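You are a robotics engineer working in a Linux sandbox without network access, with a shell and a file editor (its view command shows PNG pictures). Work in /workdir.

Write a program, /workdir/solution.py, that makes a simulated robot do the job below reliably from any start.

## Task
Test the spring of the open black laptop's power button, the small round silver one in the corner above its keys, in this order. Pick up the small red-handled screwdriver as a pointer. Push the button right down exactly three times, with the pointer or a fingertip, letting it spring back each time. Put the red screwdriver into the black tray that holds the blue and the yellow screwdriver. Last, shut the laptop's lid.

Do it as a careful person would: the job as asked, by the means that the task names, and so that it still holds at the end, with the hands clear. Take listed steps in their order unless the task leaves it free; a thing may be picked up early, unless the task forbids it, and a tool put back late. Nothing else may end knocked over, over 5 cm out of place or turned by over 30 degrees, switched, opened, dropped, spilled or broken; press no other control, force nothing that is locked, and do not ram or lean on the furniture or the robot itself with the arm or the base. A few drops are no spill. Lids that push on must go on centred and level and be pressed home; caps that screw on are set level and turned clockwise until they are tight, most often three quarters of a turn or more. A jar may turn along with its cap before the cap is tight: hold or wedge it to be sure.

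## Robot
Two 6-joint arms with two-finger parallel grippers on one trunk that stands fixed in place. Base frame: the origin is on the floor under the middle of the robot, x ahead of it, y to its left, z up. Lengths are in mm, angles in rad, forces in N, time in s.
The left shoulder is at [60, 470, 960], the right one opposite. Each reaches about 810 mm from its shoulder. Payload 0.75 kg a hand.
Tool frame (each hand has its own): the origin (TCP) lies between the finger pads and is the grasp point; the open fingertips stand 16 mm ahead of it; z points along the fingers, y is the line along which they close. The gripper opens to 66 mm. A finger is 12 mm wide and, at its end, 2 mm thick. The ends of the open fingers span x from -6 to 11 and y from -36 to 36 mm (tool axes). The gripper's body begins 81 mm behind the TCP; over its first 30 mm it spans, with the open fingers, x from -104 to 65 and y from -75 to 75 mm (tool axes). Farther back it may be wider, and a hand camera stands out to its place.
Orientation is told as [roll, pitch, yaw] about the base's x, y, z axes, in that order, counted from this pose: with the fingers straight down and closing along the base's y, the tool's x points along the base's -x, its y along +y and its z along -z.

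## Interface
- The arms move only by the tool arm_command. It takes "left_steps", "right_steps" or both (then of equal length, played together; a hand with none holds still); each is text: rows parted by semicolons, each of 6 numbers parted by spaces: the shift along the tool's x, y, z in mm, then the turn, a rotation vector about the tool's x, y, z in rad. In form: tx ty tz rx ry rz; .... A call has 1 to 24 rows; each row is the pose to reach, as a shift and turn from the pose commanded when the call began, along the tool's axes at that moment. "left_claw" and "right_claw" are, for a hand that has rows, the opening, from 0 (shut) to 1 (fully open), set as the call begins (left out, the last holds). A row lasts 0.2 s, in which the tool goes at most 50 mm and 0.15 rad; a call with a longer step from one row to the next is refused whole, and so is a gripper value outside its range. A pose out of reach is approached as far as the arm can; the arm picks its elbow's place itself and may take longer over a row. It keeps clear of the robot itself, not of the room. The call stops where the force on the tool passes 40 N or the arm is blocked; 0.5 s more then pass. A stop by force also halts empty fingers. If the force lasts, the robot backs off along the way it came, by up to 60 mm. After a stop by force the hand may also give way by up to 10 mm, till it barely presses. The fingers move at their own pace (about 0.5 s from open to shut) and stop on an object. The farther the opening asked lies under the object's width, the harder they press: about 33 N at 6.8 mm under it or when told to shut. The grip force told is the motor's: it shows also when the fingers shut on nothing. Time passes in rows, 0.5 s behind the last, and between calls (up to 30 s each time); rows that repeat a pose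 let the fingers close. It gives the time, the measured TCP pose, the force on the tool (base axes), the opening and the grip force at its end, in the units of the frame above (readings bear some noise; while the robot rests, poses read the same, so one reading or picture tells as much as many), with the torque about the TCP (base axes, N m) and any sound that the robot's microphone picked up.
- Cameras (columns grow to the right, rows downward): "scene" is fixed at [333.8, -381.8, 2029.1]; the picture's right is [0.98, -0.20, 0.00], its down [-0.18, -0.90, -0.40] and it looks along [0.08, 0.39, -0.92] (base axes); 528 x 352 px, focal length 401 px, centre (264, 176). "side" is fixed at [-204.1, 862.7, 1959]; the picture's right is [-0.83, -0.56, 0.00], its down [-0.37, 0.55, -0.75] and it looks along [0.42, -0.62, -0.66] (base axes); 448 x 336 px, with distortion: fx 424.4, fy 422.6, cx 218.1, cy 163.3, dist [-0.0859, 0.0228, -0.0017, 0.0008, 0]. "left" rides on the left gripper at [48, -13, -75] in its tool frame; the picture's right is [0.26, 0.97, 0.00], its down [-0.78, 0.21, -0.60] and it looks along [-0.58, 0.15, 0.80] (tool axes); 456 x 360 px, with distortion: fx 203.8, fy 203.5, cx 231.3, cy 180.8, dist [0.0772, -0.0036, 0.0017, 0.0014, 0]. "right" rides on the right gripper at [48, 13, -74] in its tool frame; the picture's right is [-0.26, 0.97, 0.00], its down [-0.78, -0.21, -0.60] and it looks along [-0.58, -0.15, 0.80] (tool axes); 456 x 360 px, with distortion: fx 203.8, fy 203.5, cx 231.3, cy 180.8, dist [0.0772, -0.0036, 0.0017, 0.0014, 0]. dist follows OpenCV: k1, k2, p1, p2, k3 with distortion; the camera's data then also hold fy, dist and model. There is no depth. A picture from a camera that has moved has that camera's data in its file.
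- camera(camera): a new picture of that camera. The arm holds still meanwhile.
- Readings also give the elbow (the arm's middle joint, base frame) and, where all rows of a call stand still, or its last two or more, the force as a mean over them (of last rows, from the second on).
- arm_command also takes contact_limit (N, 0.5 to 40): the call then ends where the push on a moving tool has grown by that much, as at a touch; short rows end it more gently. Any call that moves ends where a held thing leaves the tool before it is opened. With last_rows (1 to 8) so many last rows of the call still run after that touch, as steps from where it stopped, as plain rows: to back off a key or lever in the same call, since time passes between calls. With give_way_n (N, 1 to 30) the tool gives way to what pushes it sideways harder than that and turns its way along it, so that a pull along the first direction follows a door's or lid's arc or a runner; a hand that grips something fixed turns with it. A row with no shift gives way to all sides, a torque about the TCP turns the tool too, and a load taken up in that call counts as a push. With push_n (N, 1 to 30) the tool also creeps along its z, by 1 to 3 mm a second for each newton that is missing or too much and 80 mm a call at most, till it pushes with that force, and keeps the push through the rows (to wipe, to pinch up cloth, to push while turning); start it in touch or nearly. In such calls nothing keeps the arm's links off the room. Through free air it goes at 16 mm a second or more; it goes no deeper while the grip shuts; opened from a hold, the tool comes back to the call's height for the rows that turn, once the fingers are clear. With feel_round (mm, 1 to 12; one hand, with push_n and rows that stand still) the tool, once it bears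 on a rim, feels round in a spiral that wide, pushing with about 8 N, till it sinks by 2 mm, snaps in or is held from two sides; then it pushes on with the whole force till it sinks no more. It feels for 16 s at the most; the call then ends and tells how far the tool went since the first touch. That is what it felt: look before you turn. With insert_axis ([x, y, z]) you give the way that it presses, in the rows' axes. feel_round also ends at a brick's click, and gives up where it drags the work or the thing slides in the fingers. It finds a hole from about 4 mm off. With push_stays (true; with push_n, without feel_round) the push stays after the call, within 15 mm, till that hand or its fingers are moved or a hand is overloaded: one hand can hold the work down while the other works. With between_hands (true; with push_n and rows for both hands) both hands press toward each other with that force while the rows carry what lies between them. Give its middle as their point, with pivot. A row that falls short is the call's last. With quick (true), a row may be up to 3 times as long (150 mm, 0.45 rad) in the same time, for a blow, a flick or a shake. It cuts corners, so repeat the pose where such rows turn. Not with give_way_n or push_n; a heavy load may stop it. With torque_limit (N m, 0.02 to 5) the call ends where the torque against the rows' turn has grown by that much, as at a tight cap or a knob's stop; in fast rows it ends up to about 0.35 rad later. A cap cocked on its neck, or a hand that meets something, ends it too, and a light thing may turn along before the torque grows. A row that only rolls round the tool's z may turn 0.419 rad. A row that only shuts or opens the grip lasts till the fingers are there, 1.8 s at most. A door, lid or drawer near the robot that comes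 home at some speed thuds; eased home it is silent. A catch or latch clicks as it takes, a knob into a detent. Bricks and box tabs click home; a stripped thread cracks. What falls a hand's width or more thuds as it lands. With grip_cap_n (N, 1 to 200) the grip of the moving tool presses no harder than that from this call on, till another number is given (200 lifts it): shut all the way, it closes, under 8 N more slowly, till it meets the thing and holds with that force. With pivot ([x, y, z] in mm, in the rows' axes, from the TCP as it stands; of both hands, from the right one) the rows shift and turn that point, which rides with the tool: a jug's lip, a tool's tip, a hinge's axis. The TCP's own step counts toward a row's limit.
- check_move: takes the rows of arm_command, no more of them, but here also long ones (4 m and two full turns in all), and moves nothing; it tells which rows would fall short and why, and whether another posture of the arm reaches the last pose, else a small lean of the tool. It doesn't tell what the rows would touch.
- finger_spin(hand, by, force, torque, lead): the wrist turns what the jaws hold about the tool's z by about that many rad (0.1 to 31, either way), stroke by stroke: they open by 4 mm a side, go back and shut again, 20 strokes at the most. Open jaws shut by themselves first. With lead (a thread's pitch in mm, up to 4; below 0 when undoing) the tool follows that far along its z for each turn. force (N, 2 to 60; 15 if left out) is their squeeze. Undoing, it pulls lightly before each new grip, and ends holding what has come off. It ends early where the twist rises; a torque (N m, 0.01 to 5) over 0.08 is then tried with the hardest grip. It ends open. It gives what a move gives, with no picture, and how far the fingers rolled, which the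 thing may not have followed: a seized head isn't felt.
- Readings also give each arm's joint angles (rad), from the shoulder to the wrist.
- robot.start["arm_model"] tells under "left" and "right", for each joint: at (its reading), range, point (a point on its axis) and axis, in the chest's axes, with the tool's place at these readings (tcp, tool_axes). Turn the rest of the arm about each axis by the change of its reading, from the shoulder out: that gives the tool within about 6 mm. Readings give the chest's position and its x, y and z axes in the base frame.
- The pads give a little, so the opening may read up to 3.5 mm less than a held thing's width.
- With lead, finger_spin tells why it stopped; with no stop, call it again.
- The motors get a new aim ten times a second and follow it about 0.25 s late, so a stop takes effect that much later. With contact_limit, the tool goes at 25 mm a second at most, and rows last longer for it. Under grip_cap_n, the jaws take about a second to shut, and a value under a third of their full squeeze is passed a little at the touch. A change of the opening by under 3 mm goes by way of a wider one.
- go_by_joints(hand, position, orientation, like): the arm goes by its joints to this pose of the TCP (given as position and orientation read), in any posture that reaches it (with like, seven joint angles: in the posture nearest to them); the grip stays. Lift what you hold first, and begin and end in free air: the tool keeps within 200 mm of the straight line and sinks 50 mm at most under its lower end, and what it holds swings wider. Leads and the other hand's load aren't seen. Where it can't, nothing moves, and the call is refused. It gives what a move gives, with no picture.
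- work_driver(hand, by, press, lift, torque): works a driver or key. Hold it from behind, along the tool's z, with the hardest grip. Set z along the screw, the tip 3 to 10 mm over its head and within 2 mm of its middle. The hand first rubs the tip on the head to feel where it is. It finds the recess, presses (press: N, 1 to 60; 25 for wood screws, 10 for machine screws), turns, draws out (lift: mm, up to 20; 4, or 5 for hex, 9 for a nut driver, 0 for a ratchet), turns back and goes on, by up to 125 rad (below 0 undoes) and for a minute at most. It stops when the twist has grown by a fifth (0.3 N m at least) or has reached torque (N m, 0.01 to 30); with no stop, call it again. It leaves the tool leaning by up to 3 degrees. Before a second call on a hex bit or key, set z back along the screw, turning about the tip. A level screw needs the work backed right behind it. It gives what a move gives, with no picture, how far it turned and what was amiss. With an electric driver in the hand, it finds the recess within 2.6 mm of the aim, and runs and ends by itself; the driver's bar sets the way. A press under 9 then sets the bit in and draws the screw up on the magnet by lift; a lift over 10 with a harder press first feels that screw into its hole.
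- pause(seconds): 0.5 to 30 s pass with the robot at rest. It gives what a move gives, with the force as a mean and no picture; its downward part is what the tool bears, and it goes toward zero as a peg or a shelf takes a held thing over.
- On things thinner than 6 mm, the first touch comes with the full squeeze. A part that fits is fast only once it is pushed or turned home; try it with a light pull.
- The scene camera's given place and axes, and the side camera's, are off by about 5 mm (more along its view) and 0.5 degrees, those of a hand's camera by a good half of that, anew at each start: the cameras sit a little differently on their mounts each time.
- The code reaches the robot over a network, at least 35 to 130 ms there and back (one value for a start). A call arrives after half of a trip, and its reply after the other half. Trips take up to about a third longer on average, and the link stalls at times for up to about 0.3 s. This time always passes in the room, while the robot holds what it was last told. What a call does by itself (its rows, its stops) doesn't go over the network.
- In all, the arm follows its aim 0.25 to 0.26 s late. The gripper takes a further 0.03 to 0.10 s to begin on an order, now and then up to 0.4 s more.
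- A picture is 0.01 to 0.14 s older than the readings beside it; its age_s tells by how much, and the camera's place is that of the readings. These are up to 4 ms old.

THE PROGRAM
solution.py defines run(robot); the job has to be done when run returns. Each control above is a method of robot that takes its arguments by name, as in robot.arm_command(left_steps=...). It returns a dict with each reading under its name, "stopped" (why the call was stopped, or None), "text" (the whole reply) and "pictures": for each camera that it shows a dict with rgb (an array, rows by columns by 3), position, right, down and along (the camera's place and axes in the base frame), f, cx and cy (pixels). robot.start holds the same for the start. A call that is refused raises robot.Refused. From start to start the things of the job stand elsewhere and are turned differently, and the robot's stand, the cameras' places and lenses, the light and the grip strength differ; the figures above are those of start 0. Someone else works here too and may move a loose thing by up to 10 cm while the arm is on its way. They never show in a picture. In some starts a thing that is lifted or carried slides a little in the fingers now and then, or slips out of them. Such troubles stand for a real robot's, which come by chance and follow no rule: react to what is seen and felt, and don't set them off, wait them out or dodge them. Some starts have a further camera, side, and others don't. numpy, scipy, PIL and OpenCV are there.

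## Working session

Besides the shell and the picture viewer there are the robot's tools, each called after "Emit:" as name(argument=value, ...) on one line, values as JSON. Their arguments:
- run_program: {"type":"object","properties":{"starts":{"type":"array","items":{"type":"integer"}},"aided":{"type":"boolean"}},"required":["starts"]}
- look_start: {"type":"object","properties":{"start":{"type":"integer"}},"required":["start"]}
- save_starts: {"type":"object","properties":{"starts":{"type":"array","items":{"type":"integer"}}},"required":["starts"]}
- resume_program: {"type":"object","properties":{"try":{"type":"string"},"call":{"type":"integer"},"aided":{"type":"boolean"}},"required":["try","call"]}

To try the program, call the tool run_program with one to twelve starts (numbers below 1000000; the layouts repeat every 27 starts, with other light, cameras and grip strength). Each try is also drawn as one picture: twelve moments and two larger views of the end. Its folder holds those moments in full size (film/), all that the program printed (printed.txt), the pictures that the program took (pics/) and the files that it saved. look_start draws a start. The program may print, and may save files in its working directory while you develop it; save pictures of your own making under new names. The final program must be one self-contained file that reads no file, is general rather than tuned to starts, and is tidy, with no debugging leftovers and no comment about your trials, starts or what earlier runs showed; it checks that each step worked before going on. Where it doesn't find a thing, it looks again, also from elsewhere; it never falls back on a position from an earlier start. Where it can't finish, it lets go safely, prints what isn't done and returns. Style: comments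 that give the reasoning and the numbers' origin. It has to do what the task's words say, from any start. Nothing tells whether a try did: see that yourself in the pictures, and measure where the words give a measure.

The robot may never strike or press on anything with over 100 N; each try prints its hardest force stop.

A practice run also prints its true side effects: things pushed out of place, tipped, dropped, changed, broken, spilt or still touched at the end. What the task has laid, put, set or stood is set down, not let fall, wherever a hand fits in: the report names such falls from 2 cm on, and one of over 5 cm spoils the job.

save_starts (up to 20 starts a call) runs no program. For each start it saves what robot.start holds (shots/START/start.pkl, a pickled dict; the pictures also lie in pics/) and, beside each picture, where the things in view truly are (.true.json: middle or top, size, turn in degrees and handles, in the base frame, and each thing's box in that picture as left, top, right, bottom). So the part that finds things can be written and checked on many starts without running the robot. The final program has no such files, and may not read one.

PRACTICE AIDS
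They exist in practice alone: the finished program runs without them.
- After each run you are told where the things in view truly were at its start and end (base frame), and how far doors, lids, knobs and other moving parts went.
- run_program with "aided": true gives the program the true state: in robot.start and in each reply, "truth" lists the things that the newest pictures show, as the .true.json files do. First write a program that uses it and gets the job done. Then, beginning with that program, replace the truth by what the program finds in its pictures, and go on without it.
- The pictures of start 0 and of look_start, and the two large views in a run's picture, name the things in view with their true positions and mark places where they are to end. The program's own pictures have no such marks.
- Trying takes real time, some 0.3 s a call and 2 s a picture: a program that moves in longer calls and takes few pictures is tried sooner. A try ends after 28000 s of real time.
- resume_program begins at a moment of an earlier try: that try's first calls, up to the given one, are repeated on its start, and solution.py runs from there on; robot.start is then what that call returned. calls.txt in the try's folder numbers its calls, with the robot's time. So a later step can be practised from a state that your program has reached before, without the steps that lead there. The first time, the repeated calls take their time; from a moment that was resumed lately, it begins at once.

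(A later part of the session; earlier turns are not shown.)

```bash
cd /workdir && cat src/d_view.py src/d2_models.py
```

```text
# ----------------------------------------------------------------------------
# Pictures
# ----------------------------------------------------------------------------
# Corners of a finger's two convex parts, in the tool frame with y counted from its pad.
FINGER_PARTS = (
    ((9, 0, 16), (-1, 0, 16), (22, 6, -44), (23, 22, -44), (-20, 5, -44), (-20, 27, -44),
     (-27, 8, -66)),
    ((24, 9, -44), (25, 30, -44), (26, 27, -52), (17, 43, -56), (10, 45, -60), (-20, 27, -44),
     (-27, 9, -70), (20, 8, -70), (-27, 60, -70)))


class View:
    """A picture, its camera and the colour measures that the models are matched against."""

    def __init__(self, picture, on_hand=False, correction=(0, 0, 0)):
        self.on_hand = on_hand
        axes = np.transpose([picture[key] for key in ("right", "down", "along")])
        self.frame = pose(np.add(picture["position"], correction), axes)
        self.place = self.frame[:3, 3]
        self.focal = (picture["f"], picture.get("fy", picture["f"]))
        self.centre = (picture["cx"], picture["cy"])
        self.dist = [float(k) for k in picture.get("dist", np.zeros(5))]
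        rgb = np.asarray(picture["rgb"], np.float32)
        r, g, b = np.moveaxis(rgb, 2, 0)
        # "red" is weighted so that the wooden bench reads about 0 under any colour cast.
        # "pale" is high for silver and white, and low for wood, colours and black.
        self.measures = {"light": (r + g + b) / 3, "red": r - g - 0.7 * np.maximum(g - b, 0),
                         "pale": 1.5 * rgb.min(axis=2) - 0.5 * rgb.max(axis=2),
                         "blue": np.maximum(b - r, 0), "yellow": g - b}
        self.hidden = np.zeros(r.shape, np.uint8)
        self.blurred = {}

    def pixels(self, poses, points):
        """Columns and rows (poses x points) of a model's points; -99 outside the lens' field."""
        to_camera = (inverse(self.frame) @ poses).astype(np.float32)
        points = np.column_stack([points, np.ones(len(points))]).astype(np.float32).T
        depth = np.maximum(to_camera[:, 2] @ points, 1e-3)
        x, y = to_camera[:, 0] @ points / depth, to_camera[:, 1] @ points / depth
        square = np.minimum(x * x + y * y, 9)
        k1, k2, p1, p2, k3 = self.dist
        gain = 1 + square * (k1 + square * (k2 + square * k3)) + 2 * (p1 * y + p2 * x)
        column = self.focal[0] * (x * gain + p2 * square) + self.centre[0]
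        row = self.focal[1] * (y * gain + p1 * square) + self.centre[1]
        column[square >= 9] = -99
        return column, row

    def pixel_size(self, point):
        """The width (mm) that one pixel covers at a point."""
        return np.linalg.norm(point - self.place) / self.focal[0]

    def shows(self, point, margin):
        """Whether any of the bench within `margin` of a point is in the picture."""
        spots = [(x, y, 0) for x in (-margin, 0, margin) for y in (-margin, 0, margin)]
        return not np.isnan(self.sample("light", 0.7, pose(point)[None], spots)).all()

    def sample(self, measure, blur, poses, points):
        """A measure at a model's points (poses x points); NaN where the picture lacks them."""
        if (measure, blur) not in self.blurred:
            image = cv2.GaussianBlur(self.measures[measure], (0, 0), blur)
            self.blurred[measure, blur] = np.where(self.hidden, np.float32(np.nan), image)
        return cv2.remap(self.blurred[measure, blur], *self.pixels(poses, points), cv2.INTER_LINEAR,
                         borderMode=cv2.BORDER_CONSTANT, borderValue=np.nan)

    def hide(self, frame, points, margin=3):
        """Leave out what lies within the outline of these points."""
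        corners = np.vstack(self.pixels(frame[None], points)).T
        corners = corners[corners[:, 0] != -99].round().astype(np.int32)
        if len(corners) > 2:
            hull = cv2.convexHull(corners)
            cv2.fillConvexPoly(self.hidden, hull, 1)
            cv2.polylines(self.hidden, [hull], True, 1, 2 * margin)
            self.blurred.clear()

    def hide_fingers(self, tool, gap):
        for side, part in itertools.product((-1, 1), FINGER_PARTS):
            self.hide(tool, np.add(part, (0, gap / 2, 0)) * (1, side, 1))

    def hide_driver(self, driver):
        for first, last, radius in ((0, NOSE_END, DRIVER_RADIUS), (NOSE_END, DRIVER_LENGTH, 2)):
            self.hide(driver, [(x, radius * np.cos(a), radius * np.sin(a))
                               for x in (first, last) for a in np.arange(12) * np.pi / 6])

    def hide_arm(self, arm):
        tool = arm.tool
        joints = [arm.shoulder, np.array(arm.link.reading[arm.side + "_elbow"]),
                  backed(tool, HAND)[:3, 3], backed(tool, 60)[:3, 3]]
        cube = 40 * np.array(list(itertools.product((-1, 1), repeat=3)))
        for a, b in zip(joints, joints[1:]):
            self.hide(pose(), np.vstack([a + cube, b + cube]), 1)
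        self.hide(tool, hand_outline(arm.gap), 1)


Pair = namedtuple("Pair", "weight measure contrast high low choices")


class Cues:
    """What a thing should look like from one place: pairs of points that differ in a measure.

    `grain` is the coarseness in pixels: a coarse model is found from farther off, a fine
    one is more exact. `pardon` (0 to 1) is how far it is forgiven that parts are hidden.
    """

    def __init__(self, view, model, frame, grain, pardon=0.0):
        self.view, self.blur, self.pardon, self.pairs = view, 0.7 * grain, pardon, []
        self.eye = apply(inverse(frame), view.place)
        self.step = grain / view.focal[0]
        model(self)

    def add(self, weight, measure, contrast, high, low, choices=1):
        """The measure is higher at `high` than at `low`; by `contrast`, it counts half.

        With several `choices`, the points fall into so many groups, of which the best counts.
        """
        self.pairs.append(Pair(weight, measure, contrast, high, low, choices))

    def edge(self, weight, measure, contrast, points, along, rising, choices=1):
        """An edge through points, running `along`; the measure is higher on the `rising` side."""
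        rays = points - self.eye
        across = unit(np.cross(along, rays))
        across *= np.sign(np.sum(across * rising, axis=1, keepdims=True))
        across *= self.step * np.linalg.norm(rays, axis=1, keepdims=True)
        self.add(weight, measure, contrast, points + across, points - across, choices)

    def agreement(self, pair, poses):
        """How well (-1 to 1) a cue holds, by pose and choice, and the share of it that is hidden."""
        values = self.view.sample(pair.measure, self.blur, poses, np.vstack([pair.high, pair.low]))
        rise = np.subtract(*np.hsplit(values, 2))
        hidden, rise = np.isnan(rise).mean(axis=1), np.nan_to_num(rise)
        return (rise / (np.abs(rise) + pair.contrast)).reshape(len(poses), pair.choices, -1).mean(axis=2), hidden

    def parts(self, poses):  #dev
        return np.array([self.agreement(pair, poses)[0].max(axis=1) for pair in self.pairs])  #dev

    def score(self, poses):
        total = weight = 0
        for pair in self.pairs:
            agreement, hidden = self.agreement(pair, poses)
            total += pair.weight * agreement.max(axis=1)
            weight += pair.weight * (1 - self.pardon * hidden)
        return total / weight


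def refine(view, model, guess, spread, grains=(4, 2, 1), pivot=(0, 0, 0), pardon=0.0):
    """The pose near a guess at which a model fits the picture best, and its score.

    `spread` is the guess' uncertainty along and about its own axes (mm, degrees). The search
    is a differential evolution, which gets over the false fits of repeating patterns.
    """
    random = np.random.default_rng(0)
    scale = np.array(spread) * np.repeat((1, np.pi / 180), 3)

    def poses(steps):
        moves = np.tile(np.eye(4), (len(steps), 1, 1))
        moves[:, :3, :3] = Rotation.from_rotvec(steps[:, 3:] * scale[3:]).as_matrix()
        moves[:, :3, 3] = steps[:, :3] * scale[:3] + pivot - moves[:, :3, :3] @ pivot
        return guess @ moves

    def merit(steps):
        return cues.score(poses(steps)) / (1 + 0.008 * np.sum(steps**2, axis=1))

    size, best = 80, guess
    steps = 1.2 * random.normal(size=(4000, 6))
    for grain in grains:
        cues = Cues(view, model, best, grain, pardon)
        merits = merit(steps)
        order = np.argsort(-merits)[:size]
        steps, merits = steps[order], merits[order]
        for _ in range(40):
            leaders = np.argsort(-merits)[random.integers(size // 5, size=size)]
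            a, b = random.integers(size, size=(2, size))
            trials = steps + random.uniform(0.4, 1, (size, 1)) * (steps[leaders] - steps + steps[a] - steps[b])
            gained = merit(trials)
            better = gained > merits
            steps[better], merits[better] = trials[better], gained[better]
        best = poses(steps[[merits.argmax()]])[0]
        # The next, finer model starts round the survivors, and once more round the guess.
        steps = np.vstack([steps[merits.argmax()], 0.3 * random.normal(size=(10 * size, 6)),
                           np.repeat(steps, 10, axis=0) + 0.15 * random.normal(size=(10 * size, 6))])
    return best, cues.score(best[None])[0]


def rivalled(view, model, fit, repeats, pardon=0.0):
    """A fit, or one of its repeats if that fits better."""
    if not repeats:
        return fit
    frames = fit[0] @ np.array([pose(shift) for shift in repeats])
    rivals = frames[np.argsort(-Cues(view, model, fit[0], 2, pardon).score(frames))[:2]]
    tilt = 1.5 if view.on_hand else 0.4
    fits = [refine(view, model, rival, (3, 3, 2 * tilt, tilt, tilt, 1.5), (2, 1), pardon=pardon) for rival in rivals]
    return max([fit] + fits, key=lambda fit: fit[1])


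def search(view, thing, guess, reach=150):
    """The best fit of a level thing whose middle is within `reach` of a guess, and its score."""
    # A hand camera may be tilted by some degrees against its reading, so that things seem
    # to lie higher or lower than they do. A fixed one is off by half a degree.
    tilt, rises = (3, (-18, 0, 18)) if view.on_hand else (0.5, (0,))
    lattice = np.arange(-50, 50, thing.step) + thing.step / 2
    shifts = np.array([pose((x, y, z)) for x in lattice for y in lattice for z in rises])
    tiles = np.arange(50 - reach, reach, 100)
    finds = []
    # Tile by tile, since a thing looks different from near by and from far off.
    for shift in itertools.product(tiles, tiles, [0]):
        middle = apply(guess, thing.middle) * (1, 1, 0) + thing.height * UP + shift
        if np.any(np.abs(middle - WORK_MIDDLE) > WORK_HALF) or not view.shows(middle, margin=50):
            continue
        grain = max(1, round(0.8 * thing.step / view.pixel_size(middle)))
        best = []
        for yaw in heading(guess) + np.radians(thing.yaws):
            centred = flat(*middle, yaw) @ inverse(pose(thing.middle))
            scores = Cues(view, thing.model, centred, grain).score(shifts @ centred)
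            best.append((scores.max(), shifts[scores.argmax()] @ centred, grain))
        finds.append(max(best, key=lambda find: find[0]))
    finds.sort(key=lambda find: -find[0])
    fits = [refine(view, thing.model, frame, (thing.step, thing.step, 3 * tilt, tilt, tilt, 5),
                   (grain, (grain + 1) / 2, 1), thing.middle) for _, frame, grain in finds[:4]]
    return rivalled(view, thing.model, max(fits, key=lambda fit: fit[1], default=(guess, 0)), thing.repeats)


# ----------------------------------------------------------------------------
# What the things look like
# ----------------------------------------------------------------------------
def fingers_model(cues):
    """The outline of the open fingers, dark against the bench."""
    outline = np.array([(19.1, 16.7, -29), (9, 0, FINGERTIP), (-1.2, 0, FINGERTIP), (-15.5, 3.5, -29)])
    for side in (-1, 1):
        corners = (outline + FULL_GAP / 2 * Y_AXIS) * (1, side, 1)
        for a, b in zip(corners, corners[1:]):
            points = a + np.outer(np.linspace(0.08, 0.92, 10), b - a)
            cues.edge(1, "light", 30, points, b - a, points - corners.mean(axis=0))


def driver_model(cues, held=False):
    """A silver cap, a black grip, a red band and a bright shaft."""
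    facing = unit(cues.eye * (0, 1, 1))
    side = np.cross(X_AXIS, facing)

    def flanks(first, last, radius, sign=1):
        outward = np.repeat([side, -side], 8, axis=0)
        stations = np.tile(np.linspace(first, last, 8), 2)
        return np.outer(stations, X_AXIS) + radius * outward, X_AXIS, -sign * outward

    def ring(station, radius, sign=1):
        angles = np.linspace(-0.9, 0.9, 7)
        outward = np.outer(np.cos(angles), facing) + np.outer(np.sin(angles), side)
        return station * X_AXIS + radius * outward, np.cross(X_AXIS, outward), sign * X_AXIS

    cues.edge(3, "red", 25, *flanks(BAND_START + 3, BAND_END - 5, DRIVER_RADIUS))
    cues.edge(1, "red", 25, *ring(BAND_START, DRIVER_RADIUS))
    cues.edge(1, "red", 25, *ring(BAND_END, DRIVER_RADIUS, -1))
    cues.edge(1, "light", 30, *ring(CAP_END, DRIVER_RADIUS, -1))
    cues.edge(3 if held else 1, "pale", 20, *flanks(2, CAP_END - 1, CAP_RADIUS))
    grip = flanks(CAP_END + 3, BAND_START - 3, DRIVER_RADIUS, -1)
    shaft = flanks(NOSE_END + 6, DRIVER_LENGTH - 10, SHAFT_RADIUS)
    if held:
        cues.edge(1, "pale", 20, *shaft)
        cues.edge(1, "pale", 20, *ring(DRIVER_LENGTH - 2, 0.3, -1))
    else:
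        # On wood the black grip stands out, on black the shaft.
        cues.edge(2, "light", 30, np.vstack([grip[0], shaft[0]]), X_AXIS, np.vstack([grip[2], shaft[2]]), 2)


def held_model(cues):
    driver_model(cues, held=True)


def box_edges(eye, frame, low, high, wanted):
    """Points on some edges of a box, with the edges' directions and the ways out from them.

    `wanted` picks an edge by its way out and by how many of its two faces the eye sees.
    """
    eye, bounds, found = apply(inverse(frame), eye), np.array([low, high], float), []
    for run, (a, b) in enumerate(((1, 2), (0, 2), (0, 1))):
        for i, j in itertools.product((0, 1), repeat=2):
            point, out = bounds[0] + 3, np.zeros(3)
            point[[a, b]], out[[a, b]] = (bounds[i, a], bounds[j, b]), (2 * i - 1, 2 * j - 1)
            while wanted(out, np.sum(out * (eye - point) > 0)) and point[run] < high[run] - 2:
                found.append((point.copy(), np.eye(3)[run], out))
                # About evenly spaced in the picture.
                point[run] += min(14, 0.04 * np.linalg.norm(point - eye))
    points, along, outward = np.reshape(found, (-1, 3, 3)).transpose(1, 0, 2) @ frame[:3, :3].T
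    return points + frame[:3, 3], along, outward


def on_outline(_, faces):
    return faces == 1


def walls_model(cues, rim_weight=2):
    """A black box on the wooden bench. Its rim is grey: paler than what shows inside it, and
    than the walls' outer faces, which are black or mirror the bench.
    """
    outer = (*-TRAY_HALF, 0), (*TRAY_HALF, TRAY_HEIGHT)
    inner = (*TRAY_WALL - TRAY_HALF, 0), (*TRAY_HALF - TRAY_WALL, TRAY_HEIGHT)
    cues.edge(2, "light", 30, *box_edges(cues.eye, pose(), *outer, on_outline))
    points, along, outward = box_edges(cues.eye, pose(), *outer, lambda out, _: out[2] > 0)
    cues.edge(1, "yellow", 10, points, along, outward * (1, 1, 0))
    within = box_edges(cues.eye, pose(), *inner, lambda out, _: out[2] > 0)
    points, along, outward = box_edges(cues.eye, pose(), *outer, lambda out, faces: out[2] > 0 and faces == 2)
    points, along, rising = map(np.vstack, zip(within, (points, along, -outward)))
    cues.edge(rim_weight, "pale", 15, points, along, rising * (1, 1, 0))


def tray_model(cues):
    # From afar the rim is hardly a pixel wide.
    walls_model(cues, rim_weight=1)
    bands_model(cues)


LANES = np.arange(-45.0, 46, 3)


def bands_model(cues):
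    """A blue and a yellow band, each in some lane along the tray's floor.

    Whichever way those screwdrivers point, their bands reach 6 mm past the tray's middle.
    """
    middles = np.array([(x, y, TRAY_FLOOR + DRIVER_RADIUS) for y in LANES for x in (-4, -4, 4, 4)])
    beside = middles + np.tile([(0, 13, 0), (0, -13, 0)], (len(middles) // 2, 1))
    for colour in ("blue", "yellow"):
        cues.add(1, colour, 20, middles, beside, len(LANES))


def free_lane(view, tray):
    """Where across the tray the fingers have the most room between its walls and contents."""
    cues = Cues(view, bands_model, tray, 2)
    taken = [LANES[cues.agreement(pair, tray[None])[0].argmax()] for pair in cues.pairs]
    # The fingers widen upward: at the rim's height they need 12 mm more than at the floor.
    room = [np.abs(LANES - lane) - DRIVER_RADIUS for lane in taken]
    room.append(TRAY_HALF[1] - TRAY_WALL - 12 - np.abs(LANES))
    note("lanes", taken)  #dev
    return LANES[np.min(room, axis=0).argmax()]


# The keys' letters, row by row from the right; "-" and "'" lie off the lattice.
ROW_STEP, KEY_STEP = np.array([-19.15, -5.05, 0]), KEY_PITCH * Y_AXIS
ROWS = [[(-20.2, 34.3, 1.2) + ROW_STEP * row + KEY_STEP * column for column in range(2 * (row == 3), 12)]
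        for row in range(4)]
LETTERS = np.delete(np.vstack(ROWS), [1, 25], axis=0)
ROW_ENDS = np.array([row[end] for end in (0, -1) for row in ROWS])

# Shifted by whole keys, the keyboard looks much the same.
KEY_SHIFTS = [ROW_STEP * row + KEY_STEP * column for row in (-1, 0, 1) for column in range(-3, 4) if row or column]


def letters_model(cues):
    """White letters on black keys, and none beyond the rows' ends."""
    marks, probes = LETTERS, np.zeros((1, 3))
    if cues.step * np.linalg.norm(cues.eye) < 1.5:
        # Where a letter covers many pixels it takes several probes; near ones count double.
        marks = np.vstack([LETTERS, LETTERS[LETTERS[:, 1] < 100]])
        probes = np.array([(x, y, 0) for x in (-2.7, 0, 2.7) for y in (-1, 1)])

    def lighter(weight, letters, offsets):
        cues.add(weight, "light", 40, *(np.vstack([spots + probe for probe in probes])
                                        for spots in (letters, letters + offsets)))

    for axis in (X_AXIS, Y_AXIS):
        lighter(1, np.vstack([marks, marks]), np.repeat([axis, -axis], len(marks), axis=0) * KEY_PITCH / 2)
    lighter(0.5, ROW_ENDS, np.repeat([-KEY_STEP, KEY_STEP], 4, axis=0))


def corner_model(cues):
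    """The round button, lighter than the deck, and what lies round it.

    The letters repeat every 19 mm; the keyboard's dark right edge and the screen's corner
    tell which of them is which.
    """
    letters_model(cues)
    angles = np.arange(24) * np.pi / 12
    outward = np.column_stack([np.cos(angles), np.sin(angles), 0 * angles])
    rim = BUTTON_RADIUS * outward + np.outer(np.where(outward @ cues.eye < 0, 1.8, 0.7), UP)
    cues.edge(1.5, "light", 10, rim, np.cross(UP, outward), -outward)
    cues.edge(0.5, "yellow", 6, rim, np.cross(UP, outward), -outward)
    key_edges = [(x - 19 * row, 21.9 - 5.1 * row, 1.2) for row in range(4) for x in (-28, -24, -20, -16)]
    cues.edge(0.5, "light", 10, np.array(key_edges), X_AXIS, Y_AXIS)
    lid = lid_frame(pose(), LID_OPEN)
    side = apply(lid, SCREEN_CORNER - np.outer(np.linspace(3, 60, 12), X_AXIS))
    foot = apply(lid, SCREEN_CORNER + np.outer(np.linspace(3, 30, 8), Y_AXIS))
    cues.edge(0.6, "light", 8, side, lid[:3, 0], -lid[:3, 1])
    cues.edge(0.4, "light", 8, foot, lid[:3, 1], lid[:3, 0])


def laptop_model(cues):
    """For finding the laptop from afar: the letters, the button and the screen behind them."""
    letters_model(cues)
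    ring = [11 * turn(z=angle)[:, 0] for angle in np.arange(8) * np.pi / 4]
    cues.add(0.3, "light", 30, np.tile(BUTTON_TOP * UP, (8, 1)), np.array(ring))
    cues.edge(0.7, "light", 30, *box_edges(cues.eye, lid_frame(pose(), LID_OPEN), *LID_BOX, on_outline))


LID_BOX = (-LID_LENGTH, DECK_Y[0], LID_FRONT), (0, DECK_Y[1], LID_BACK)

# model, enough: what is searched for, and the score that tells it from look-alikes.
# detail, plain, pardon: the same for a close look, in which the fingers hide much of it.
# middle, height, yaws, step: the point that is searched for, and the search's lattice.
# repeats: shifts by which a fit may be mistaken.
Thing = namedtuple("Thing", "name model enough detail plain pardon middle height yaws step repeats")
DRIVER = Thing("the red screwdriver", driver_model, 0.52, driver_model, 0.4, 0,
               (45, 0, 0), BENCH_Z + DRIVER_RADIUS, range(0, 360, 12), 6.25, ())
TRAY = Thing("the tray", tray_model, 0.48, walls_model, 0.26, 0.8,
             (0, 0, 0), BENCH_Z, range(-90, 90, 10), 10, ())
LAPTOP = Thing("the laptop", laptop_model, 0.3, corner_model, 0.3, 0.35,
               (-50, 123, 0), DECK_Z, range(-39, 40, 3), 5, KEY_SHIFTS)
# The part of the bench that the right arm can work on, and spots to look at in a search.
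WORK_MIDDLE, WORK_HALF = np.array([550, -150, BENCH_Z]), np.array([260, 560, 100])
LOOKOUTS = [(x, y, BENCH_Z) for x, y in ((400, -280), (590, -450), (400, 20), (420, -520), (590, -180))]
```

```bash
cd /workdir && sed -n 1,400p src/e_job.py
```

```text
# ----------------------------------------------------------------------------
# The job
# ----------------------------------------------------------------------------
# The grip lies on the black part of the handle: near enough to the cap for a stiff
# pointer, far enough for the hand to clear the deck.
GRIP_STATION = 35.0
# Openings for the 12.6 mm handle: a roomy one, one for tight places, and one that lets it go
# between the other screwdrivers.
WIDE_GAP, NARROW_GAP, RELEASE_GAP = 30.0, 21.0, 18.0
# The hand camera's place in the tool frame, and the middle of its free view: over the open
# fingers, or past the shut ones and the screwdriver.
CAMERA = np.array([48.0, 13.0, -74.0])
OPEN_SIGHT, HOLDING_SIGHT = unit([-0.33, -0.1, 1.0]), unit([-0.3, 0.28, 1.0])
# How far the screwdriver may have shifted in the fingers (mm and degrees, as in refine):
# it mostly just slides and swings a little.
SHIFTS_IN_HAND = ((2, 0.3, 0.3, 0.01, 3, 0.3), (5, 2, 3, 0.01, 4, 2), (15, 2, 3, 0.01, 20, 2))
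PRESSES = 3
# How far the left fingers reach past the lid's edge: at 10 mm they may slip off it, and at
# 70 mm their rail meets it.
OVERLAP = 40.0

# fit: whether the grip will do for the job, or only for fetching the screwdriver.
Grip = namedtuple("Grip", "tool gap fit choice")
# belief: above 1, the thing is taken to be there.
Sighting = namedtuple("Sighting", "frame belief")


class Job:
    def __init__(self, robot):
        self.link = Link(robot)
        self.right, self.left = Arm(self.link, "right"), Arm(self.link, "left")
        self.fixed_cameras = [name for name in ("scene", "side") if name in robot.start["pictures"]]
        # The things' frames as last seen; the screwdriver's is where it last lay.
        self.laptop = self.tray = self.driver = None
        self.lid_angle, self.overlap = LID_OPEN, OVERLAP
        # How far the hand camera sits from its given place, along the tool's axes.
        self.mount_error = np.zeros(3)
        # The screwdriver's frame in the tool frame, and its place across the tray.
        self.held = self.lane = None
        self.presses, self.stowed, self.shut = 0, False, False

    # -- getting about --------------------------------------------------------
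    def clearance(self, tool, gap, held=None):
        """The least distance from the hand, and what it holds, to the things round it."""
        points = apply(tool, hand_outline(gap))
        if held is not None:
            points = np.vstack([points, apply(tool @ held, driver_outline())])
        lowest, headroom = points[:, 2].min(), LAMP_Z - points[:, 2].max()
        if self.laptop is None:
            # Till the laptop is found, its lid may stand anywhere.
            return min(headroom, lowest - DECK_Z - LID_LENGTH)
        return min(headroom, lowest - BENCH_Z + 20, laptop_distance(points, self.laptop, self.lid_angle),
                   np.inf if self.tray is None else tray_distance(points, self.tray))

    def travel(self, arm, goal, gap=None):
        """Go to a tool pose by the shortest of a few routes that keeps 30 mm off things."""
        held = self.held if arm.holding else None
        width = max(arm.gap, gap or 0)

        def stopovers(tool):
            poses = [shifted(tool, up * UP + back * arm.inward(tool))
                     for up, back in ((40, 0), (90, 0), (40, 100), (110, 100), (180, 160))]
            return [[]] + [[arm.solve(p)] for p in poses if arm.reaches(p)]

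        def lacking(route):
            tools = [arm.forward(a + share * (b - a)) for a, b in zip(route, route[1:])
                     for share in np.linspace(0, 1, 4 + int(5 * np.abs(b - a).max()))]
            places = np.array([tool[:3, 3] for tool in tools])
            clear = np.array([self.clearance(tool, width, held) for tool in tools])
            way = np.r_[0, np.cumsum(np.linalg.norm(np.diff(places, axis=0), axis=1))]
            # Near either end no more can be asked than the end itself has.
            wanted = np.minimum(30, np.minimum(clear[0] + way / 5, clear[-1] + (way[-1] - way) / 5))
            # Should the screwdriver slip, it is to land on the bench, not in front of it.
            astray = 0 if held is None else places[[0, -1], 0].min() - places[:, 0].min()
            return (wanted - clear).max() + astray / 20 + way[-1] / 100 + len(route) / 2

        for _ in range(3):
            route = min(([arm.joints] + first + last + [arm.solve(goal)]
                         for first in stopovers(arm.tool) for last in stopovers(goal)), key=lacking)
            note("travel", arm.side, len(route), lacking(route), goal[:3, 3])  #dev
            if arm.follow([q for a, b in zip(route, route[1:]) for q in arm.sweep(a, b)], gap):
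                return
        raise Setback(f"the {arm.side} arm is held up on its way")

    def draw_back(self, arm, distance=60):
        """Take the hand off what it is working on, back along its fingers."""
        arm.lift(8)
        goals = [arm.within_reach(backed(arm.tool, way)) for way in range(distance, 0, -20)]
        arm.move(next((goal for goal in goals if arm.leeway(goal, arm.joints).min() > 0), arm.tool))

    def park(self, arm):
        self.travel(arm, pose(arm.shoulder + (250, 0, 150), FINGERS_DOWN))

    # -- seeing ---------------------------------------------------------------
    def picture(self, camera):
        picture = self.link.call("camera", camera=camera)["pictures"][camera]
        if camera in self.fixed_cameras:
            return View(picture)
        return View(picture, on_hand=True, correction=self.right.tool[:3, :3] @ self.mount_error)

    def check_mount(self):
        """Measure the hand camera's place by the open fingers. False if they don't show clearly."""
        tool = self.right.tool
        seen, score = refine(self.picture("right"), fingers_model, tool, (5, 4, 6, 0.01, 0.01, 0.01), (8, 4, 2, 1))
        note("mount", score, apply(inverse(seen), tool[:3, 3]))  #dev
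        if score > 0.45:
            self.mount_error += apply(inverse(seen), tool[:3, 3])
        return score > 0.45

    def overviews(self):
        """New pictures from the fixed cameras, without the arms."""
        views = [self.picture(camera) for camera in self.fixed_cameras]
        for view, arm in itertools.product(views, (self.left, self.right)):
            view.hide_arm(arm)
        return views

    def look(self):
        """A new picture from the right hand, without the fingers and what they hold."""
        arm, view = self.right, self.picture("right")
        if arm.holding:
            self.see_held(view)
            view.hide_driver(arm.tool @ self.held)
        view.hide_fingers(arm.tool, arm.gap)
        return view

    def see_held(self, view, shifts=SHIFTS_IN_HAND):
        """Measure how the screwdriver lies in the fingers.

        Its distance from the camera shows only faintly, above all in shadow, so a large
        shift is believed only if it fits clearly better than a small one.
        """
        tool, pivot = self.right.tool, apply(inverse(self.held), (0, 0, 5))
        fits = [refine(view, held_model, tool @ self.held, shift, pivot=pivot) for shift in shifts]
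        frame, score = fits[np.argmax([fit[1] - 0.04 * rank for rank, fit in enumerate(fits)])]
        keep("held", held=self.held, tool=tool, gap=self.right.gap, found=frame, score=score)  #dev
        note("   held", score, apply(inverse(tool), frame[:3, 3]), 57.3 * (inverse(tool) @ frame)[1:3, 0], np.round([100 * f[1] for f in fits]))  #dev
        if score < 0.28:
            raise Setback("the red screwdriver does not lie in the fingers as it should")
        self.held = inverse(tool) @ frame

    def look_at(self, point, distances=(330, 390, 460, 560)):
        """A picture of a point from the right hand, from the first distance that has room."""
        arm = self.right
        gap, held, way = (None, self.held, HOLDING_SIGHT) if arm.holding else (FULL_GAP, None, OPEN_SIGHT)
        bearing = np.arctan2(point[1] - arm.shoulder[1], point[0] - arm.shoulder[0])
        for distance, dip, veer in itertools.product(distances, (75, 60, 45), (0, -25, 25)):
            axes = pointer_axes(bearing + np.radians(veer), np.radians(dip), 0)
            tool = pose(point - axes @ (CAMERA + distance * way), axes)
            if arm.reaches(tool) and self.clearance(tool, gap or arm.gap, held) > 45:
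                note("look_at", point, distance, dip, veer)  #dev
                self.travel(arm, tool, gap)
                break
        return self.look()

    def sight(self, thing, views, earlier=None):
        """A thing's likeliest place in these pictures: near an earlier sighting, or anywhere."""
        guess, reach = (pose(WORK_MIDDLE - thing.middle), 550) if earlier is None else (earlier.frame, 150)
        frame, score = max((search(view, thing, guess, reach) for view in views), key=lambda fit: fit[1])
        frame, belief = standing(frame, thing.height), score / thing.enough
        # Two fits that agree bear each other out, though either falls a little short alone.
        apart = np.linalg.norm((apply(frame, thing.middle) - apply(guess, thing.middle))[:2])
        if earlier is not None and apart < 60 and abs(np.sin(heading(frame) - heading(guess))) < 0.2:
            belief += max(0, min(earlier.belief, 1) - 0.8)
        note("sight", thing.name, score, belief, "hand" if views[0].on_hand else "fixed", frame[:3, 3], 57.3 * heading(frame))  #dev
        keep("find", thing=thing.name, found=frame, score=score)  #dev
        return Sighting(frame, belief)

    def find(self, thing, last_seen=None):
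        """Where a thing is. Failing the fixed cameras, the right hand looks round for it."""
        def closer(hint):
            return self.sight(thing, [self.look_at(apply(hint.frame, thing.middle))], hint)

        def outlooks():
            for point in LOOKOUTS:
                # The fixed cameras are asked each time, for the arm may have been in their way.
                yield self.overviews()
                yield [self.look_at(np.array(point), distances=(460, 380, 560))]

        def sightings():
            if last_seen is not None:
                yield self.sight(thing, self.overviews(), Sighting(last_seen, 1))
                yield closer(Sighting(last_seen, 1))
            for views in outlooks():
                likeliest = self.sight(thing, views)
                yield likeliest
                if likeliest.belief > 0.7:
                    yield closer(likeliest)

        for sighting in sightings():
            if sighting.belief > 1:
                return sighting.frame
        raise Trouble(f"{thing.name} is nowhere to be seen")

    def locate(self, view, thing, guess, spread, may_have_moved=True):
        """A thing's frame as the right hand sees it close by, or None if it isn't there.

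        The hand is turned by some degrees against its reading, so the frame seems turned
        about the hand by as much. Its pose relative to the fingers is right all the same.
        """
        pivot = apply(inverse(guess), self.right.tool[:3, 3])
        frame, score = refine(view, thing.detail, guess, (spread, spread, 5, 3, 3, 3), (4, 2, 1), pivot, thing.pardon)
        if may_have_moved:
            # A shift along an edge hardly spoils the fit, so a wide one is tried in any case.
            moved = refine(view, thing.detail, guess, (35, 35, 5, 3, 3, 6), (12, 6, 3, 1), pivot, thing.pardon)
            moved = rivalled(view, thing.detail, moved, thing.repeats, thing.pardon)
            if moved[1] > score + 0.02:
                note("   wide fit", score, moved[1])  #dev
                frame, score = moved
        keep("locate", thing=thing.name, guess=guess, found=frame, score=score, spread=spread, tool=self.right.tool, gap=self.right.gap, held=self.held if self.right.holding else None)  #dev
        note("   locate", thing.name, score, frame[:3, 3], 57.3 * Rotation.from_matrix(frame[:3, :3]).as_rotvec())  #dev
        return frame if score > thing.plain else None

    def home_in(self, stages, plan, see):
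        """Approach by stages, looking anew at each: the hand's errors shrink with the distance.

        stages: (distance, tolerance) in mm. plan(distance) gives a stage's tool pose and
        opening. see(view, distance) updates what the plan rests on, and is False if the
        thing is gone. Returns whether the hand has arrived.
        """
        arm = self.right

        def off(goal):
            # Measured at both ends of the handle; the height matters least.
            ends = [(35, 0, 0), (-40, 0, 0)]
            return np.linalg.norm((apply(goal, ends) - apply(arm.tool, ends)) * (1, 1, 0.4), axis=1).max()

        for distance, tolerance in stages:
            goal, gap = plan(distance)
            for _ in range(6):
                goal = arm.within_reach(goal)
                if off(goal) > 80 or np.abs(arm.solve(goal) - arm.joints).max() > 0.5:
                    self.travel(arm, goal, gap)
                elif off(goal) > tolerance or goal[2, 3] < arm.tool[2, 3] - 10 or gap and abs(gap - arm.gap) > 2:
                    arm.move(goal, step=10, gap=gap)
                note("homing", distance, state(arm, goal))  #dev
                if not see(self.look(), distance):
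                    return False
                goal, gap = plan(distance)
                note("   off", off(arm.within_reach(goal)))  #dev
                if off(arm.within_reach(goal)) <= tolerance:
                    break
                # Close to things, the hand makes no wide move.
                if distance < 80 and off(goal) > 35:
                    return False
            else:
                return False
        return True

    # -- picking up and laying down -------------------------------------------
    def plan_grip(self, present=None):
        """The best grip on the screwdriver where it lies.

        A grip for the job stands nearly upright on the handle. Where that is out of reach
        or has no room, any slanted grip serves to fetch the screwdriver to a better place.
        The screwdriver seems to shift a little with each posture; so that the hand does not
        waver at the edge of its reach, the `present` grip is favoured.
        """
        arm, plans = self.right, []
        upright = itertools.product([GRIP_STATION], (0, 5, -5, 10), (0, 6, -6, 12, -12), (0, 12, -12))
        slanted = itertools.product((20, 45, 75), range(-36, 37, 9), range(-27, 28, 9),
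                                    (0, 20, -20, 35, -35, 180, 160, -160, 145, -145))
        for fit, choices in ((True, upright if present is None or present.fit else ()), (False, slanted)):
            for choice in choices:
                station, pitch, roll, skew = choice
                tool = self.driver @ grip_frame(station, *np.radians([pitch, roll, skew]))
                if not (arm.reaches(tool) and arm.reaches(backed(tool, 30))):
                    continue
                askew = min(abs(skew), 180 - abs(skew))
                for gap in (WIDE_GAP, NARROW_GAP) if askew < 15 else [WIDE_GAP]:
                    # Raised a little, for what the screwdriver lies on is no obstacle.
                    clear = self.clearance(shifted(tool, 6 * UP), gap)
                    cost = (abs(pitch) / (1 if fit else 3) + abs(roll) + askew / 2 + 2 * (WIDE_GAP - gap)
                            + 5 * max(0, 6 - clear) + max(0, arm.stretch(tool) - REACH + 10)
                            + 10 * angle_between(tool, arm.tool)
                            - 10 * (present is not None and choice == present.choice))
                    if clear > 1 or not fit:
                        plans.append((cost, Grip(tool, gap, fit, choice)))
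                        plans[-1] += ((station, pitch, roll, skew, gap, clear),)  #dev
            if plans:
                note("   grip", fit, min(plans, key=lambda plan: plan[0])[2])  #dev
                return min(plans, key=lambda plan: plan[0])[1]
        raise Trouble("the red screwdriver is out of reach")

    def grasp(self):
        """Home in on the screwdriver and shut the fingers on it. Whether the grip is for the job."""
        arm, grip, settled = self.right, self.plan_grip(), False

        def plan(distance):
            # From afar the open fingers leave the camera a freer view.
            return backed(grip.tool, distance), FULL_GAP if distance > 60 else grip.gap

        def see(view, distance):
            nonlocal grip, settled
            driver = self.locate(view, DRIVER, self.driver, 4 + 0.1 * distance)
            if driver is None:
                driver, score = search(view, DRIVER, self.driver)
                note("   search", score, driver[:3, 3])  #dev
                if score < DRIVER.enough:
                    return False
            self.driver = levelled(driver, DRIVER.middle)
            if distance > 60 and tray_distance(apply(driver, driver_outline()), self.tray) < 60:
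                self.see_tray(view, distance)
            grip, settled = self.plan_grip(grip if settled else None), True
            return True

        if not self.home_in(((100, 20), (30, 8), (12, 3)), plan, see):
            self.draw_back(arm)
            return False
        arm.move(backed(grip.tool, 5), step=5)
        # The fingers shut while they bear lightly on the bench, so that they take the handle
        # below its middle.
        arm.touch_down(25)
        note("down", state(arm, grip.tool))  #dev
        arm.ease()
        arm.set_gap(0)
        note("shut", state(arm, grip.tool))  #dev
        if not 9 < arm.gap < 15:
            self.let_go(grip.gap)
            return False
        # The shutting fingers have squared the screwdriver up between their pads.
        x, _, z = apply(inverse(arm.tool), self.driver[:3, 3])
        along = unit(self.driver[:3, 0] @ arm.tool[:3, :3] * (1, 0, 1))
        self.held = pose((x, 0, z), np.column_stack([along, Y_AXIS, np.cross(along, Y_AXIS)]))
        arm.holding = True
        return grip.fit

    def let_go(self, gap):
        """Open the fingers where they are and draw them straight up."""
        arm = self.right
        arm.holding = False
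        arm.ease()
        arm.set_gap(gap)
        arm.lift(12)
        arm.move(arm.within_reach(shifted(arm.tool, 55 * UP)))

    def fetch(self):
        """Carry the screwdriver just above the bench to where an upright grip has reach and room."""
        arm = self.right
        arm.lift(6)
        start, choices = arm.tool, []
        for way, veer in itertools.product(range(30, 260, 15), np.radians(range(-180, 180, 15))):
            shift = way * turn(z=veer) @ arm.inward(start)
            if not arm.reaches(shifted(start, shift)):
                continue
            on_the_way = min(self.clearance(shifted(start, share * shift), arm.gap, self.held)
                             for share in np.arange(25, way, 15) / way)
            ends = apply(shifted(self.driver, shift), driver_outline())
            room = min(tray_distance(ends, self.tray), laptop_distance(ends, self.laptop))
            short = arm.stretch(shifted(self.driver, shift) @ grip_frame(GRIP_STATION)) - REACH
            # A short way that doesn't lead toward the bench's edge is the safest.
            choices.append((2 * max(0, short + 30) + 3 * max(0, 50 - room) + 10 * max(0, 10 - on_the_way)
                            + way / 5 + max(0, -shift[0]) / 10, shift))
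        if not choices:
            raise Trouble("the red screwdriver cannot be fetched to a better place")
        shift = min(choices, key=lambda choice: choice[0])[1]
        note("fetch", shift, min(choices, key=lambda choice: choice[0])[0])  #dev
        arm.move(shifted(start, shift), step=10)
        arm.touch_down(30)
        self.driver = shifted(self.driver, shift)
        self.let_go(WIDE_GAP)

    def pick_up(self):
        arm = self.right
        for _ in range(8):
            self.driver = self.find(DRIVER, self.driver)
            if laptop_distance(apply(self.driver, [DRIVER.middle]), self.laptop) < 0:
                self.driver = shifted(self.driver, (DECK_Z - BENCH_Z) * UP)
            if self.grasp():
                arm.lift(15)
                self.see_held(self.picture("right"), SHIFTS_IN_HAND[1:])
                return
            if arm.holding:
                self.fetch()
        raise Trouble("the red screwdriver could not be picked up")

    def plan_laying(self, place):
        """The tool pose that lays the screwdriver down along a place's x, its middle on the origin.

        It may point either way, and lies as level and is held as upright as the reach allows.
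        """
        arm, half, plans = self.right, DRIVER_LENGTH / 2, []
        for yaw, pitch, roll in itertools.product((0, 180), range(-20, 21, 4), range(-20, 21, 10)):
            a, b, c = np.radians([yaw, pitch, roll])
            lain = pose((0, 0, half * abs(np.sin(b))), turn(z=a) @ turn(y=b) @ turn(x=c))
            tool = place @ lain @ pose((-half, 0, 0)) @ inverse(self.held)
            if arm.reaches(tool) and arm.reaches(shifted(tool, 55 * UP)):
                clear = self.clearance(shifted(tool, 6 * UP), NARROW_GAP)
                cost = 3 * abs(pitch) + abs(roll) + 3 * max(0, 12 - clear) + 10 * angle_between(tool, arm.tool)
                plans.append((cost, tool))
                plans[-1] += ((yaw, pitch, roll, clear),)  #dev
        if not plans:
            raise Trouble("the place for the red screwdriver is out of reach")
        note("   laying", min(plans, key=lambda plan: plan[0])[2])  #dev
        return min(plans, key=lambda plan: plan[0])[1]

    def lower(self, tool):
        """From just above this tool pose, lower the screwdriver till it bears."""
        arm = self.right
```

```bash
cd /workdir && sed -n 400,730p src/e_job.py
```

```text
        arm = self.right
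        arm.move(shifted(tool, 7 * UP), step=5)
        arm.touch_down(30)
        note("down", state(arm, tool))  #dev

    def put_back(self):
        """Lay the screwdriver down where it was picked up."""
        tool = self.plan_laying(self.driver @ pose((DRIVER_LENGTH / 2, 0, 0)))
        self.travel(self.right, shifted(tool, 55 * UP))
        self.lower(tool)
        self.let_go(NARROW_GAP)

    # -- the button -----------------------------------------------------------
    def plan_pointer(self, laptop, distance, loyalty=0.0):
        """Tool axes, in the laptop's frame, for pressing with the screwdriver's cap.

        The button lies 16 mm from the lid, so the hand comes in aslant from the front right,
        from `distance` away. `loyalty` is the weight given to staying near the present posture.
        """
        arm, plans = self.right, []
        for azimuth, dip, roll in itertools.product(range(40, 86, 3), range(25, 41, 3), range(-50, 1, 5)):
            axes = pointer_axes(*np.radians([azimuth, dip, roll]))
            tool = pointing(laptop[:3, :3] @ axes, self.held, apply(laptop, BUTTON_TOP * UP))
            vantage = standing_off(shifted(tool, 10 * UP), distance)
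            joints = arm.solve(vantage)
            tools = vantage, shifted(tool, 15 * UP), shifted(tool, -15 * UP)
            if not all(arm.reaches(t, joints) for t in tools):
                continue
            room = self.pointer_room(tool, laptop)
            lean = np.degrees(np.arccos((tool @ self.held)[2, 0]))
            leeway = np.min([arm.leeway(t, joints)[3:] for t in tools], axis=0)
            # Room counts most. An upright pointer leaves the keys in sight, steep fingers
            # show the camera more of the deck, and the wrist needs leeway for corrections.
            cost = (2.5 * max(0, 10 - room) + 0.7 * max(0, 13 - room) + 0.25 * lean - 0.15 * dip
                    + np.maximum(0, (0.4, 0.15, 0.3) - leeway) @ (15, 20, 15)
                    + loyalty * np.abs(joints - arm.joints).max())
            plans.append((cost, axes))
            plans[-1] += ((azimuth, dip, roll, room),)  #dev
        if not plans:
            raise Trouble("the button is out of reach")
        note("pointer", min(plans, key=lambda plan: plan[0])[2])  #dev
        return min(plans, key=lambda plan: plan[0])[1]

    def pointer_room(self, tool, laptop):
        """The clearance of all but the screwdriver's cap."""
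        hand = apply(tool, hand_outline(self.right.gap))
        shaft = apply(tool @ self.held, driver_outline(25))
        return min(laptop_distance(hand, laptop), tray_distance(hand, self.tray),
                   laptop_distance(shaft, laptop) - 5)

    def press(self, height):
        """One stroke on the button from `height` mm above it. Whether it clicked.

        The button gives way at about 1 N, and from 3 N on the screwdriver begins to swing in
        the fingers. A stroke that ends near 1 N leaves the button hovering, and it may click
        twice. So the stroke runs on without a halt to 3.5 N, of which friction takes up to 1.5.
        """
        arm, before = self.right, self.link.clicks
        arm.stroke(arm.held_up() - height - 3.5 / arm.stiffness, step=8)
        note("   stroke", arm.tool[:3, 3], arm.held_up() * arm.stiffness, self.link.clicks)  #dev
        for _ in range(2):
            # No click and little push: the button lies lower than it seemed to.
            if self.link.clicks == before and arm.held_up() * arm.stiffness < 2.2:
                arm.stroke(arm.held_up() - 4 / arm.stiffness, step=8)
                note("   stroke", arm.tool[:3, 3], arm.held_up() * arm.stiffness, self.link.clicks)  #dev
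        return self.link.clicks > before

    def work_button(self, first_look):
        """Bring the cap over the button and press till the count is full, or it is lost from sight."""
        arm, seen = self.right, self.laptop
        axes = self.plan_pointer(seen, first_look)
        # The cap aims a little short of the button's middle, away from the lid.
        aim = np.array([-0.5, -0.7])

        def plan(distance):
            # Right over the button the hand only shifts, it no longer turns.
            attitude = seen[:3, :3] @ axes if distance else arm.tool[:3, :3]
            # From 10 mm up, the button shows midway between the cap and the picture's edge.
            target = apply(seen, (*aim, BUTTON_TOP + 10))
            return standing_off(pointing(attitude, self.held, target), distance), None

        def see(view, distance):
            nonlocal seen
            laptop = self.locate(view, LAPTOP, seen, 3 + 0.08 * distance)
            if laptop is not None:
                seen, self.laptop = laptop, levelled(laptop)
                note("   cap", cap(arm.tool))  #dev
            return laptop is not None

        def cap(tool):
            return apply(inverse(seen), cap_lowest(tool @ self.held))

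        def landing():
            """Where the cap bears on the deck: the camera is surer of its bearing than its distance."""
            eye, point = apply(inverse(seen) @ arm.tool, CAMERA + self.mount_error), cap(arm.tool)
            return eye + (point - eye) * (eye[2] - BUTTON_TOP / 2) / (eye[2] - point[2])

        if not self.home_in([(first_look, 30)], plan, see):
            return
        axes = self.plan_pointer(seen, 90, loyalty=3.0)
        stages = [(90, 15), (50, 9), (20, 5), (0, 2.5)]
        for _ in range(PRESSES + 2):
            if self.presses >= PRESSES or not self.home_in(stages, plan, see):
                return
            stages, above = stages[-1:], arm.tool
            height = cap(above)[2] - BUTTON_TOP
            if self.pointer_room(shifted(above, -height * UP), seen) < 2:
                raise Setback("the pointer has no room beside the lid")
            before = self.link.clicks
            try:
                if not self.press(height) and see(self.look(), 0):
                    aim = np.clip(cap(above) - landing(), -7, 7)[:2]
                    note("missed", landing(), aim)  #dev
                note("pressed", self.link.clicks, cap(arm.tool))  #dev
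                # Left slowly, the button chatters and is pressed again.
                arm.lift(12, step=60)
                note("lifted", self.link.clicks, cap(arm.tool))  #dev
            finally:
                self.presses += self.link.clicks - before

    def test_button(self):
        for first_look in (140, 170, 120, 150):
            self.laptop = self.find(LAPTOP, self.laptop)
            self.work_button(first_look)
            self.draw_back(self.right, 100)
            if self.presses >= PRESSES:
                return
        raise Trouble("the button does not click")

    # -- the tray -------------------------------------------------------------
    def inspect_tray(self, nearest=330):
        """A picture of the whole tray from the empty right hand, and the tray's frame in it."""
        for _ in range(3):
            view = self.look_at(apply(self.tray, TRAY.middle), np.add(nearest, (0, 60, 130, 230)))
            tray, score = search(view, TRAY, self.tray)
            note("inspect", score, tray[:3, 3])  #dev
            # Where the tray is known to stand, a poorer fit will do.
            if score > 0.8 * TRAY.enough:
                # The coarse search may take the tray's soft shadow for a wall; a fine fit does not.
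                tray, _ = refine(view, TRAY.detail, standing(tray, BENCH_Z), (10, 10, 6, 3, 3, 2), (2, 1))
                keep("inspect", found=tray, score=_)  #dev
                note("   fine", _, tray[:3, 3])  #dev
                self.tray = standing(tray, BENCH_Z)
                return view, tray
            self.tray = self.find(TRAY, self.tray)
        raise Trouble("the hand's camera does not show the tray")

    def see_tray(self, view, distance):
        # With the fingers in it, too little of the tray shows for a wide fit.
        tray = self.locate(view, TRAY, self.tray, 4 + 0.08 * distance, may_have_moved=distance > 30)
        if tray is not None:
            self.tray = levelled(tray, (0, 0, TRAY_HEIGHT / 2))
        return tray is not None

    def inside(self, driver, tray):
        """Whether a screwdriver lies between a tray's walls, with neither end up on the rim."""
        ends = apply(inverse(tray) @ driver, driver_outline()[[0, -1]])
        note("inside", ends[0], ends[1])  #dev
        return bool(np.all(np.abs(ends[:, :2]) < TRAY_HALF + 3) and np.all(ends[:, 2] < TRAY_HEIGHT - 4))

    def stow(self):
        """Lay the screwdriver into the tray's free lane. Whether it is then seen to lie there."""
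        arm = self.right

        def plan(height):
            place = self.tray @ pose((0, self.lane, TRAY_FLOOR + DRIVER_RADIUS))
            return shifted(self.plan_laying(place), height * UP), None

        for _ in range(4):
            # At 55 mm the screwdriver is still above the rim; it has 12 mm to spare at each end.
            if self.home_in(((100, 20), (55, 5), (20, 4)), plan, self.see_tray):
                self.lower(plan(0)[0])
                self.see_tray(self.look(), 0)
                if self.inside(arm.tool @ self.held, self.tray):
                    break
            self.draw_back(arm)
            self.tray = self.find(TRAY, self.tray)
        else:
            raise Trouble("the red screwdriver does not go into the tray")
        self.driver = levelled(arm.tool @ self.held, DRIVER.middle)
        in_tray = inverse(self.tray) @ self.driver
        self.let_go(RELEASE_GAP)
        # One doubtful picture is no reason to pick it up again; a nearer one decides.
        for distance in (330, 250):
            view, tray = self.inspect_tray(distance)
            driver, score = refine(view, DRIVER.detail, tray @ in_tray, (8, 12, 2, 0.01, 1, 5), pivot=DRIVER.middle)
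            note("stowed", score)  #dev
            keep("stowed", found=driver, score=score, tray=tray)  #dev
            if score > DRIVER.plain and self.inside(driver, tray):
                return True
        return False

    # -- the lid --------------------------------------------------------------
    def hook(self, angle):
        """The left hand's pose for pushing the lid at this angle (degrees) by its left edge.

        The laptop is light and may overhang the bench. So the fingers pull near the lid's
        top, where it takes the least force, and end between the hinge and the laptop's
        middle, where pressing cannot tip it.
        """
        radius = np.interp(angle, (10, 55), (80, 185))
        dip = np.radians(np.interp(angle, (10, 80), (50, 25)))
        lid = lid_frame(self.laptop, np.radians(angle))
        tip = apply(lid, (-radius, DECK_Y[1] - self.overlap, LID_BACK + 4))
        return backed(pose(tip, self.laptop[:3, :3] @ pointer_axes(-np.pi / 2, dip, 0)), FINGERTIP)

    def see_keys(self):
        """Whether the fixed cameras show the laptop's keys. If so, its frame is renewed."""
        laptop, belief = self.sight(LAPTOP, self.overviews(), Sighting(self.laptop, 1))
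        if belief <= 1:
            return False
        # These cameras tell its heading better than the hand did, but its place only to 25 mm.
        if np.linalg.norm((laptop - self.laptop)[:2, 3]) < 28:
            laptop[:2, 3] = self.laptop[:2, 3]
        self.laptop, self.lid_angle = laptop, LID_OPEN
        return True

    def shut_lid(self):
        """Push the lid down from behind. Whether it then feels and looks shut."""
        arm = self.left
        for _ in range(3):
            behind = self.hook(104)
            self.travel(arm, shifted(behind, 90 * self.laptop[:3, 1]), gap=0)
            # Someone may have moved the laptop meanwhile.
            if not self.see_keys() or np.linalg.norm((self.hook(104) - behind)[:3, 3]) < 25:
                break
        arm.move(self.hook(104))
        note("behind", state(arm, self.hook(104)))  #dev
        # In free air the hand ends within 3 mm sideways.
        if np.linalg.norm((arm.tool - self.hook(104))[:2, 3]) > 7:
            self.overlap = OVERLAP - 20
            raise Setback("the left hand meets the lid too soon")
        # The last degrees go slowly, to ease the lid home.
        angles = np.r_[np.arange(103, 16, -1.0), np.arange(16, -9, -0.35)]
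        arm.follow([arm.solve(self.hook(angle)) for angle in angles], touching=True)
        bears = arm.touch_down(25, firm=13, step=3)
        note("closed", bears, state(arm, self.hook(0)))  #dev
        down = bears and abs(arm.tool[2, 3] - self.hook(0)[2, 3]) < 14
        self.draw_back(arm, 120)
        self.lid_angle = 0 if down else LID_OPEN
        self.park(arm)
        if self.see_keys():
            # The fingers have passed the lid by.
            self.overlap = min(self.overlap + 20, OVERLAP + 20)
            return False
        self.shut = down
        return down

    # -- all of it ------------------------------------------------------------
    def persist(self, arm, step, tries, complaint):
        """Repeat a step till it succeeds, drawing its hand back after any setback."""
        for _ in range(tries):
            try:
                if step():
                    return
            except Setback as setback:
                note("SETBACK", setback, arm.holding, arm.tool[:3, 3])  #dev
                complaint = str(setback)
                self.draw_back(arm)
        raise Trouble(complaint)

    def survey(self):
        measured = self.check_mount()
        self.laptop = self.find(LAPTOP, self.laptop)
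        self.tray = self.find(TRAY, self.tray)
        self.driver = self.find(DRIVER, self.driver)
        self.lane = free_lane(*self.inspect_tray())
        if not measured:
            self.check_mount()
        return True

    def use_driver(self):
        """From a fresh grip on the screwdriver, do whatever is left to do with it."""
        if self.right.holding:
            self.put_back()
        self.pick_up()
        if self.presses < PRESSES:
            self.test_button()
        self.stowed = self.stow()
        return self.stowed

    def make_way(self):
        """Find the laptop once more, and take the right hand out of its lid's way."""
        self.park(self.right)
        if not self.see_keys():
            self.laptop = self.find(LAPTOP, self.laptop)
            self.park(self.right)
        return True

    def run(self):
        self.persist(self.right, self.survey, 3, "the bench cannot be surveyed")
        self.persist(self.right, self.use_driver, 8, "the red screwdriver does not stay in the tray")
        self.persist(self.right, self.make_way, 3, "the right hand cannot make way")
        self.persist(self.left, self.shut_lid, 3, "the lid does not shut")

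    def withdraw(self, refused):
        """Lay down what is held and take both hands away, as far as that can be done."""
        mishaps = contextlib.suppress(Trouble, refused)
        for arm in (self.right, self.left):
            with mishaps:
                self.draw_back(arm)
            with mishaps:
                if arm.holding:
                    self.put_back()
            with mishaps:
                self.park(arm)

    def report(self):
        undone = [what for what, done in (
            (f"{PRESSES} presses of the button ({self.presses} were heard)", self.presses == PRESSES),
            ("the red screwdriver into the tray", self.stowed),
            ("shutting the lid", self.shut)) if not done]
        print("Not done: " + "; ".join(undone) if undone else "All done.")


def run(robot):
    robot = Spy(robot)  #dev
    job = Job(robot)
    robot.job = job  #dev
    try:
        job.run()
    except (Trouble, robot.Refused) as trouble:
        print("Stopped:", trouble)
        job.withdraw(robot.Refused)
    except Exception:  #dev
        traceback.print_exc(file=__import__("sys").stdout)  #dev
    job.report()
    pickle.dump(LOG, open("log.pkl", "wb"))  #dev
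```

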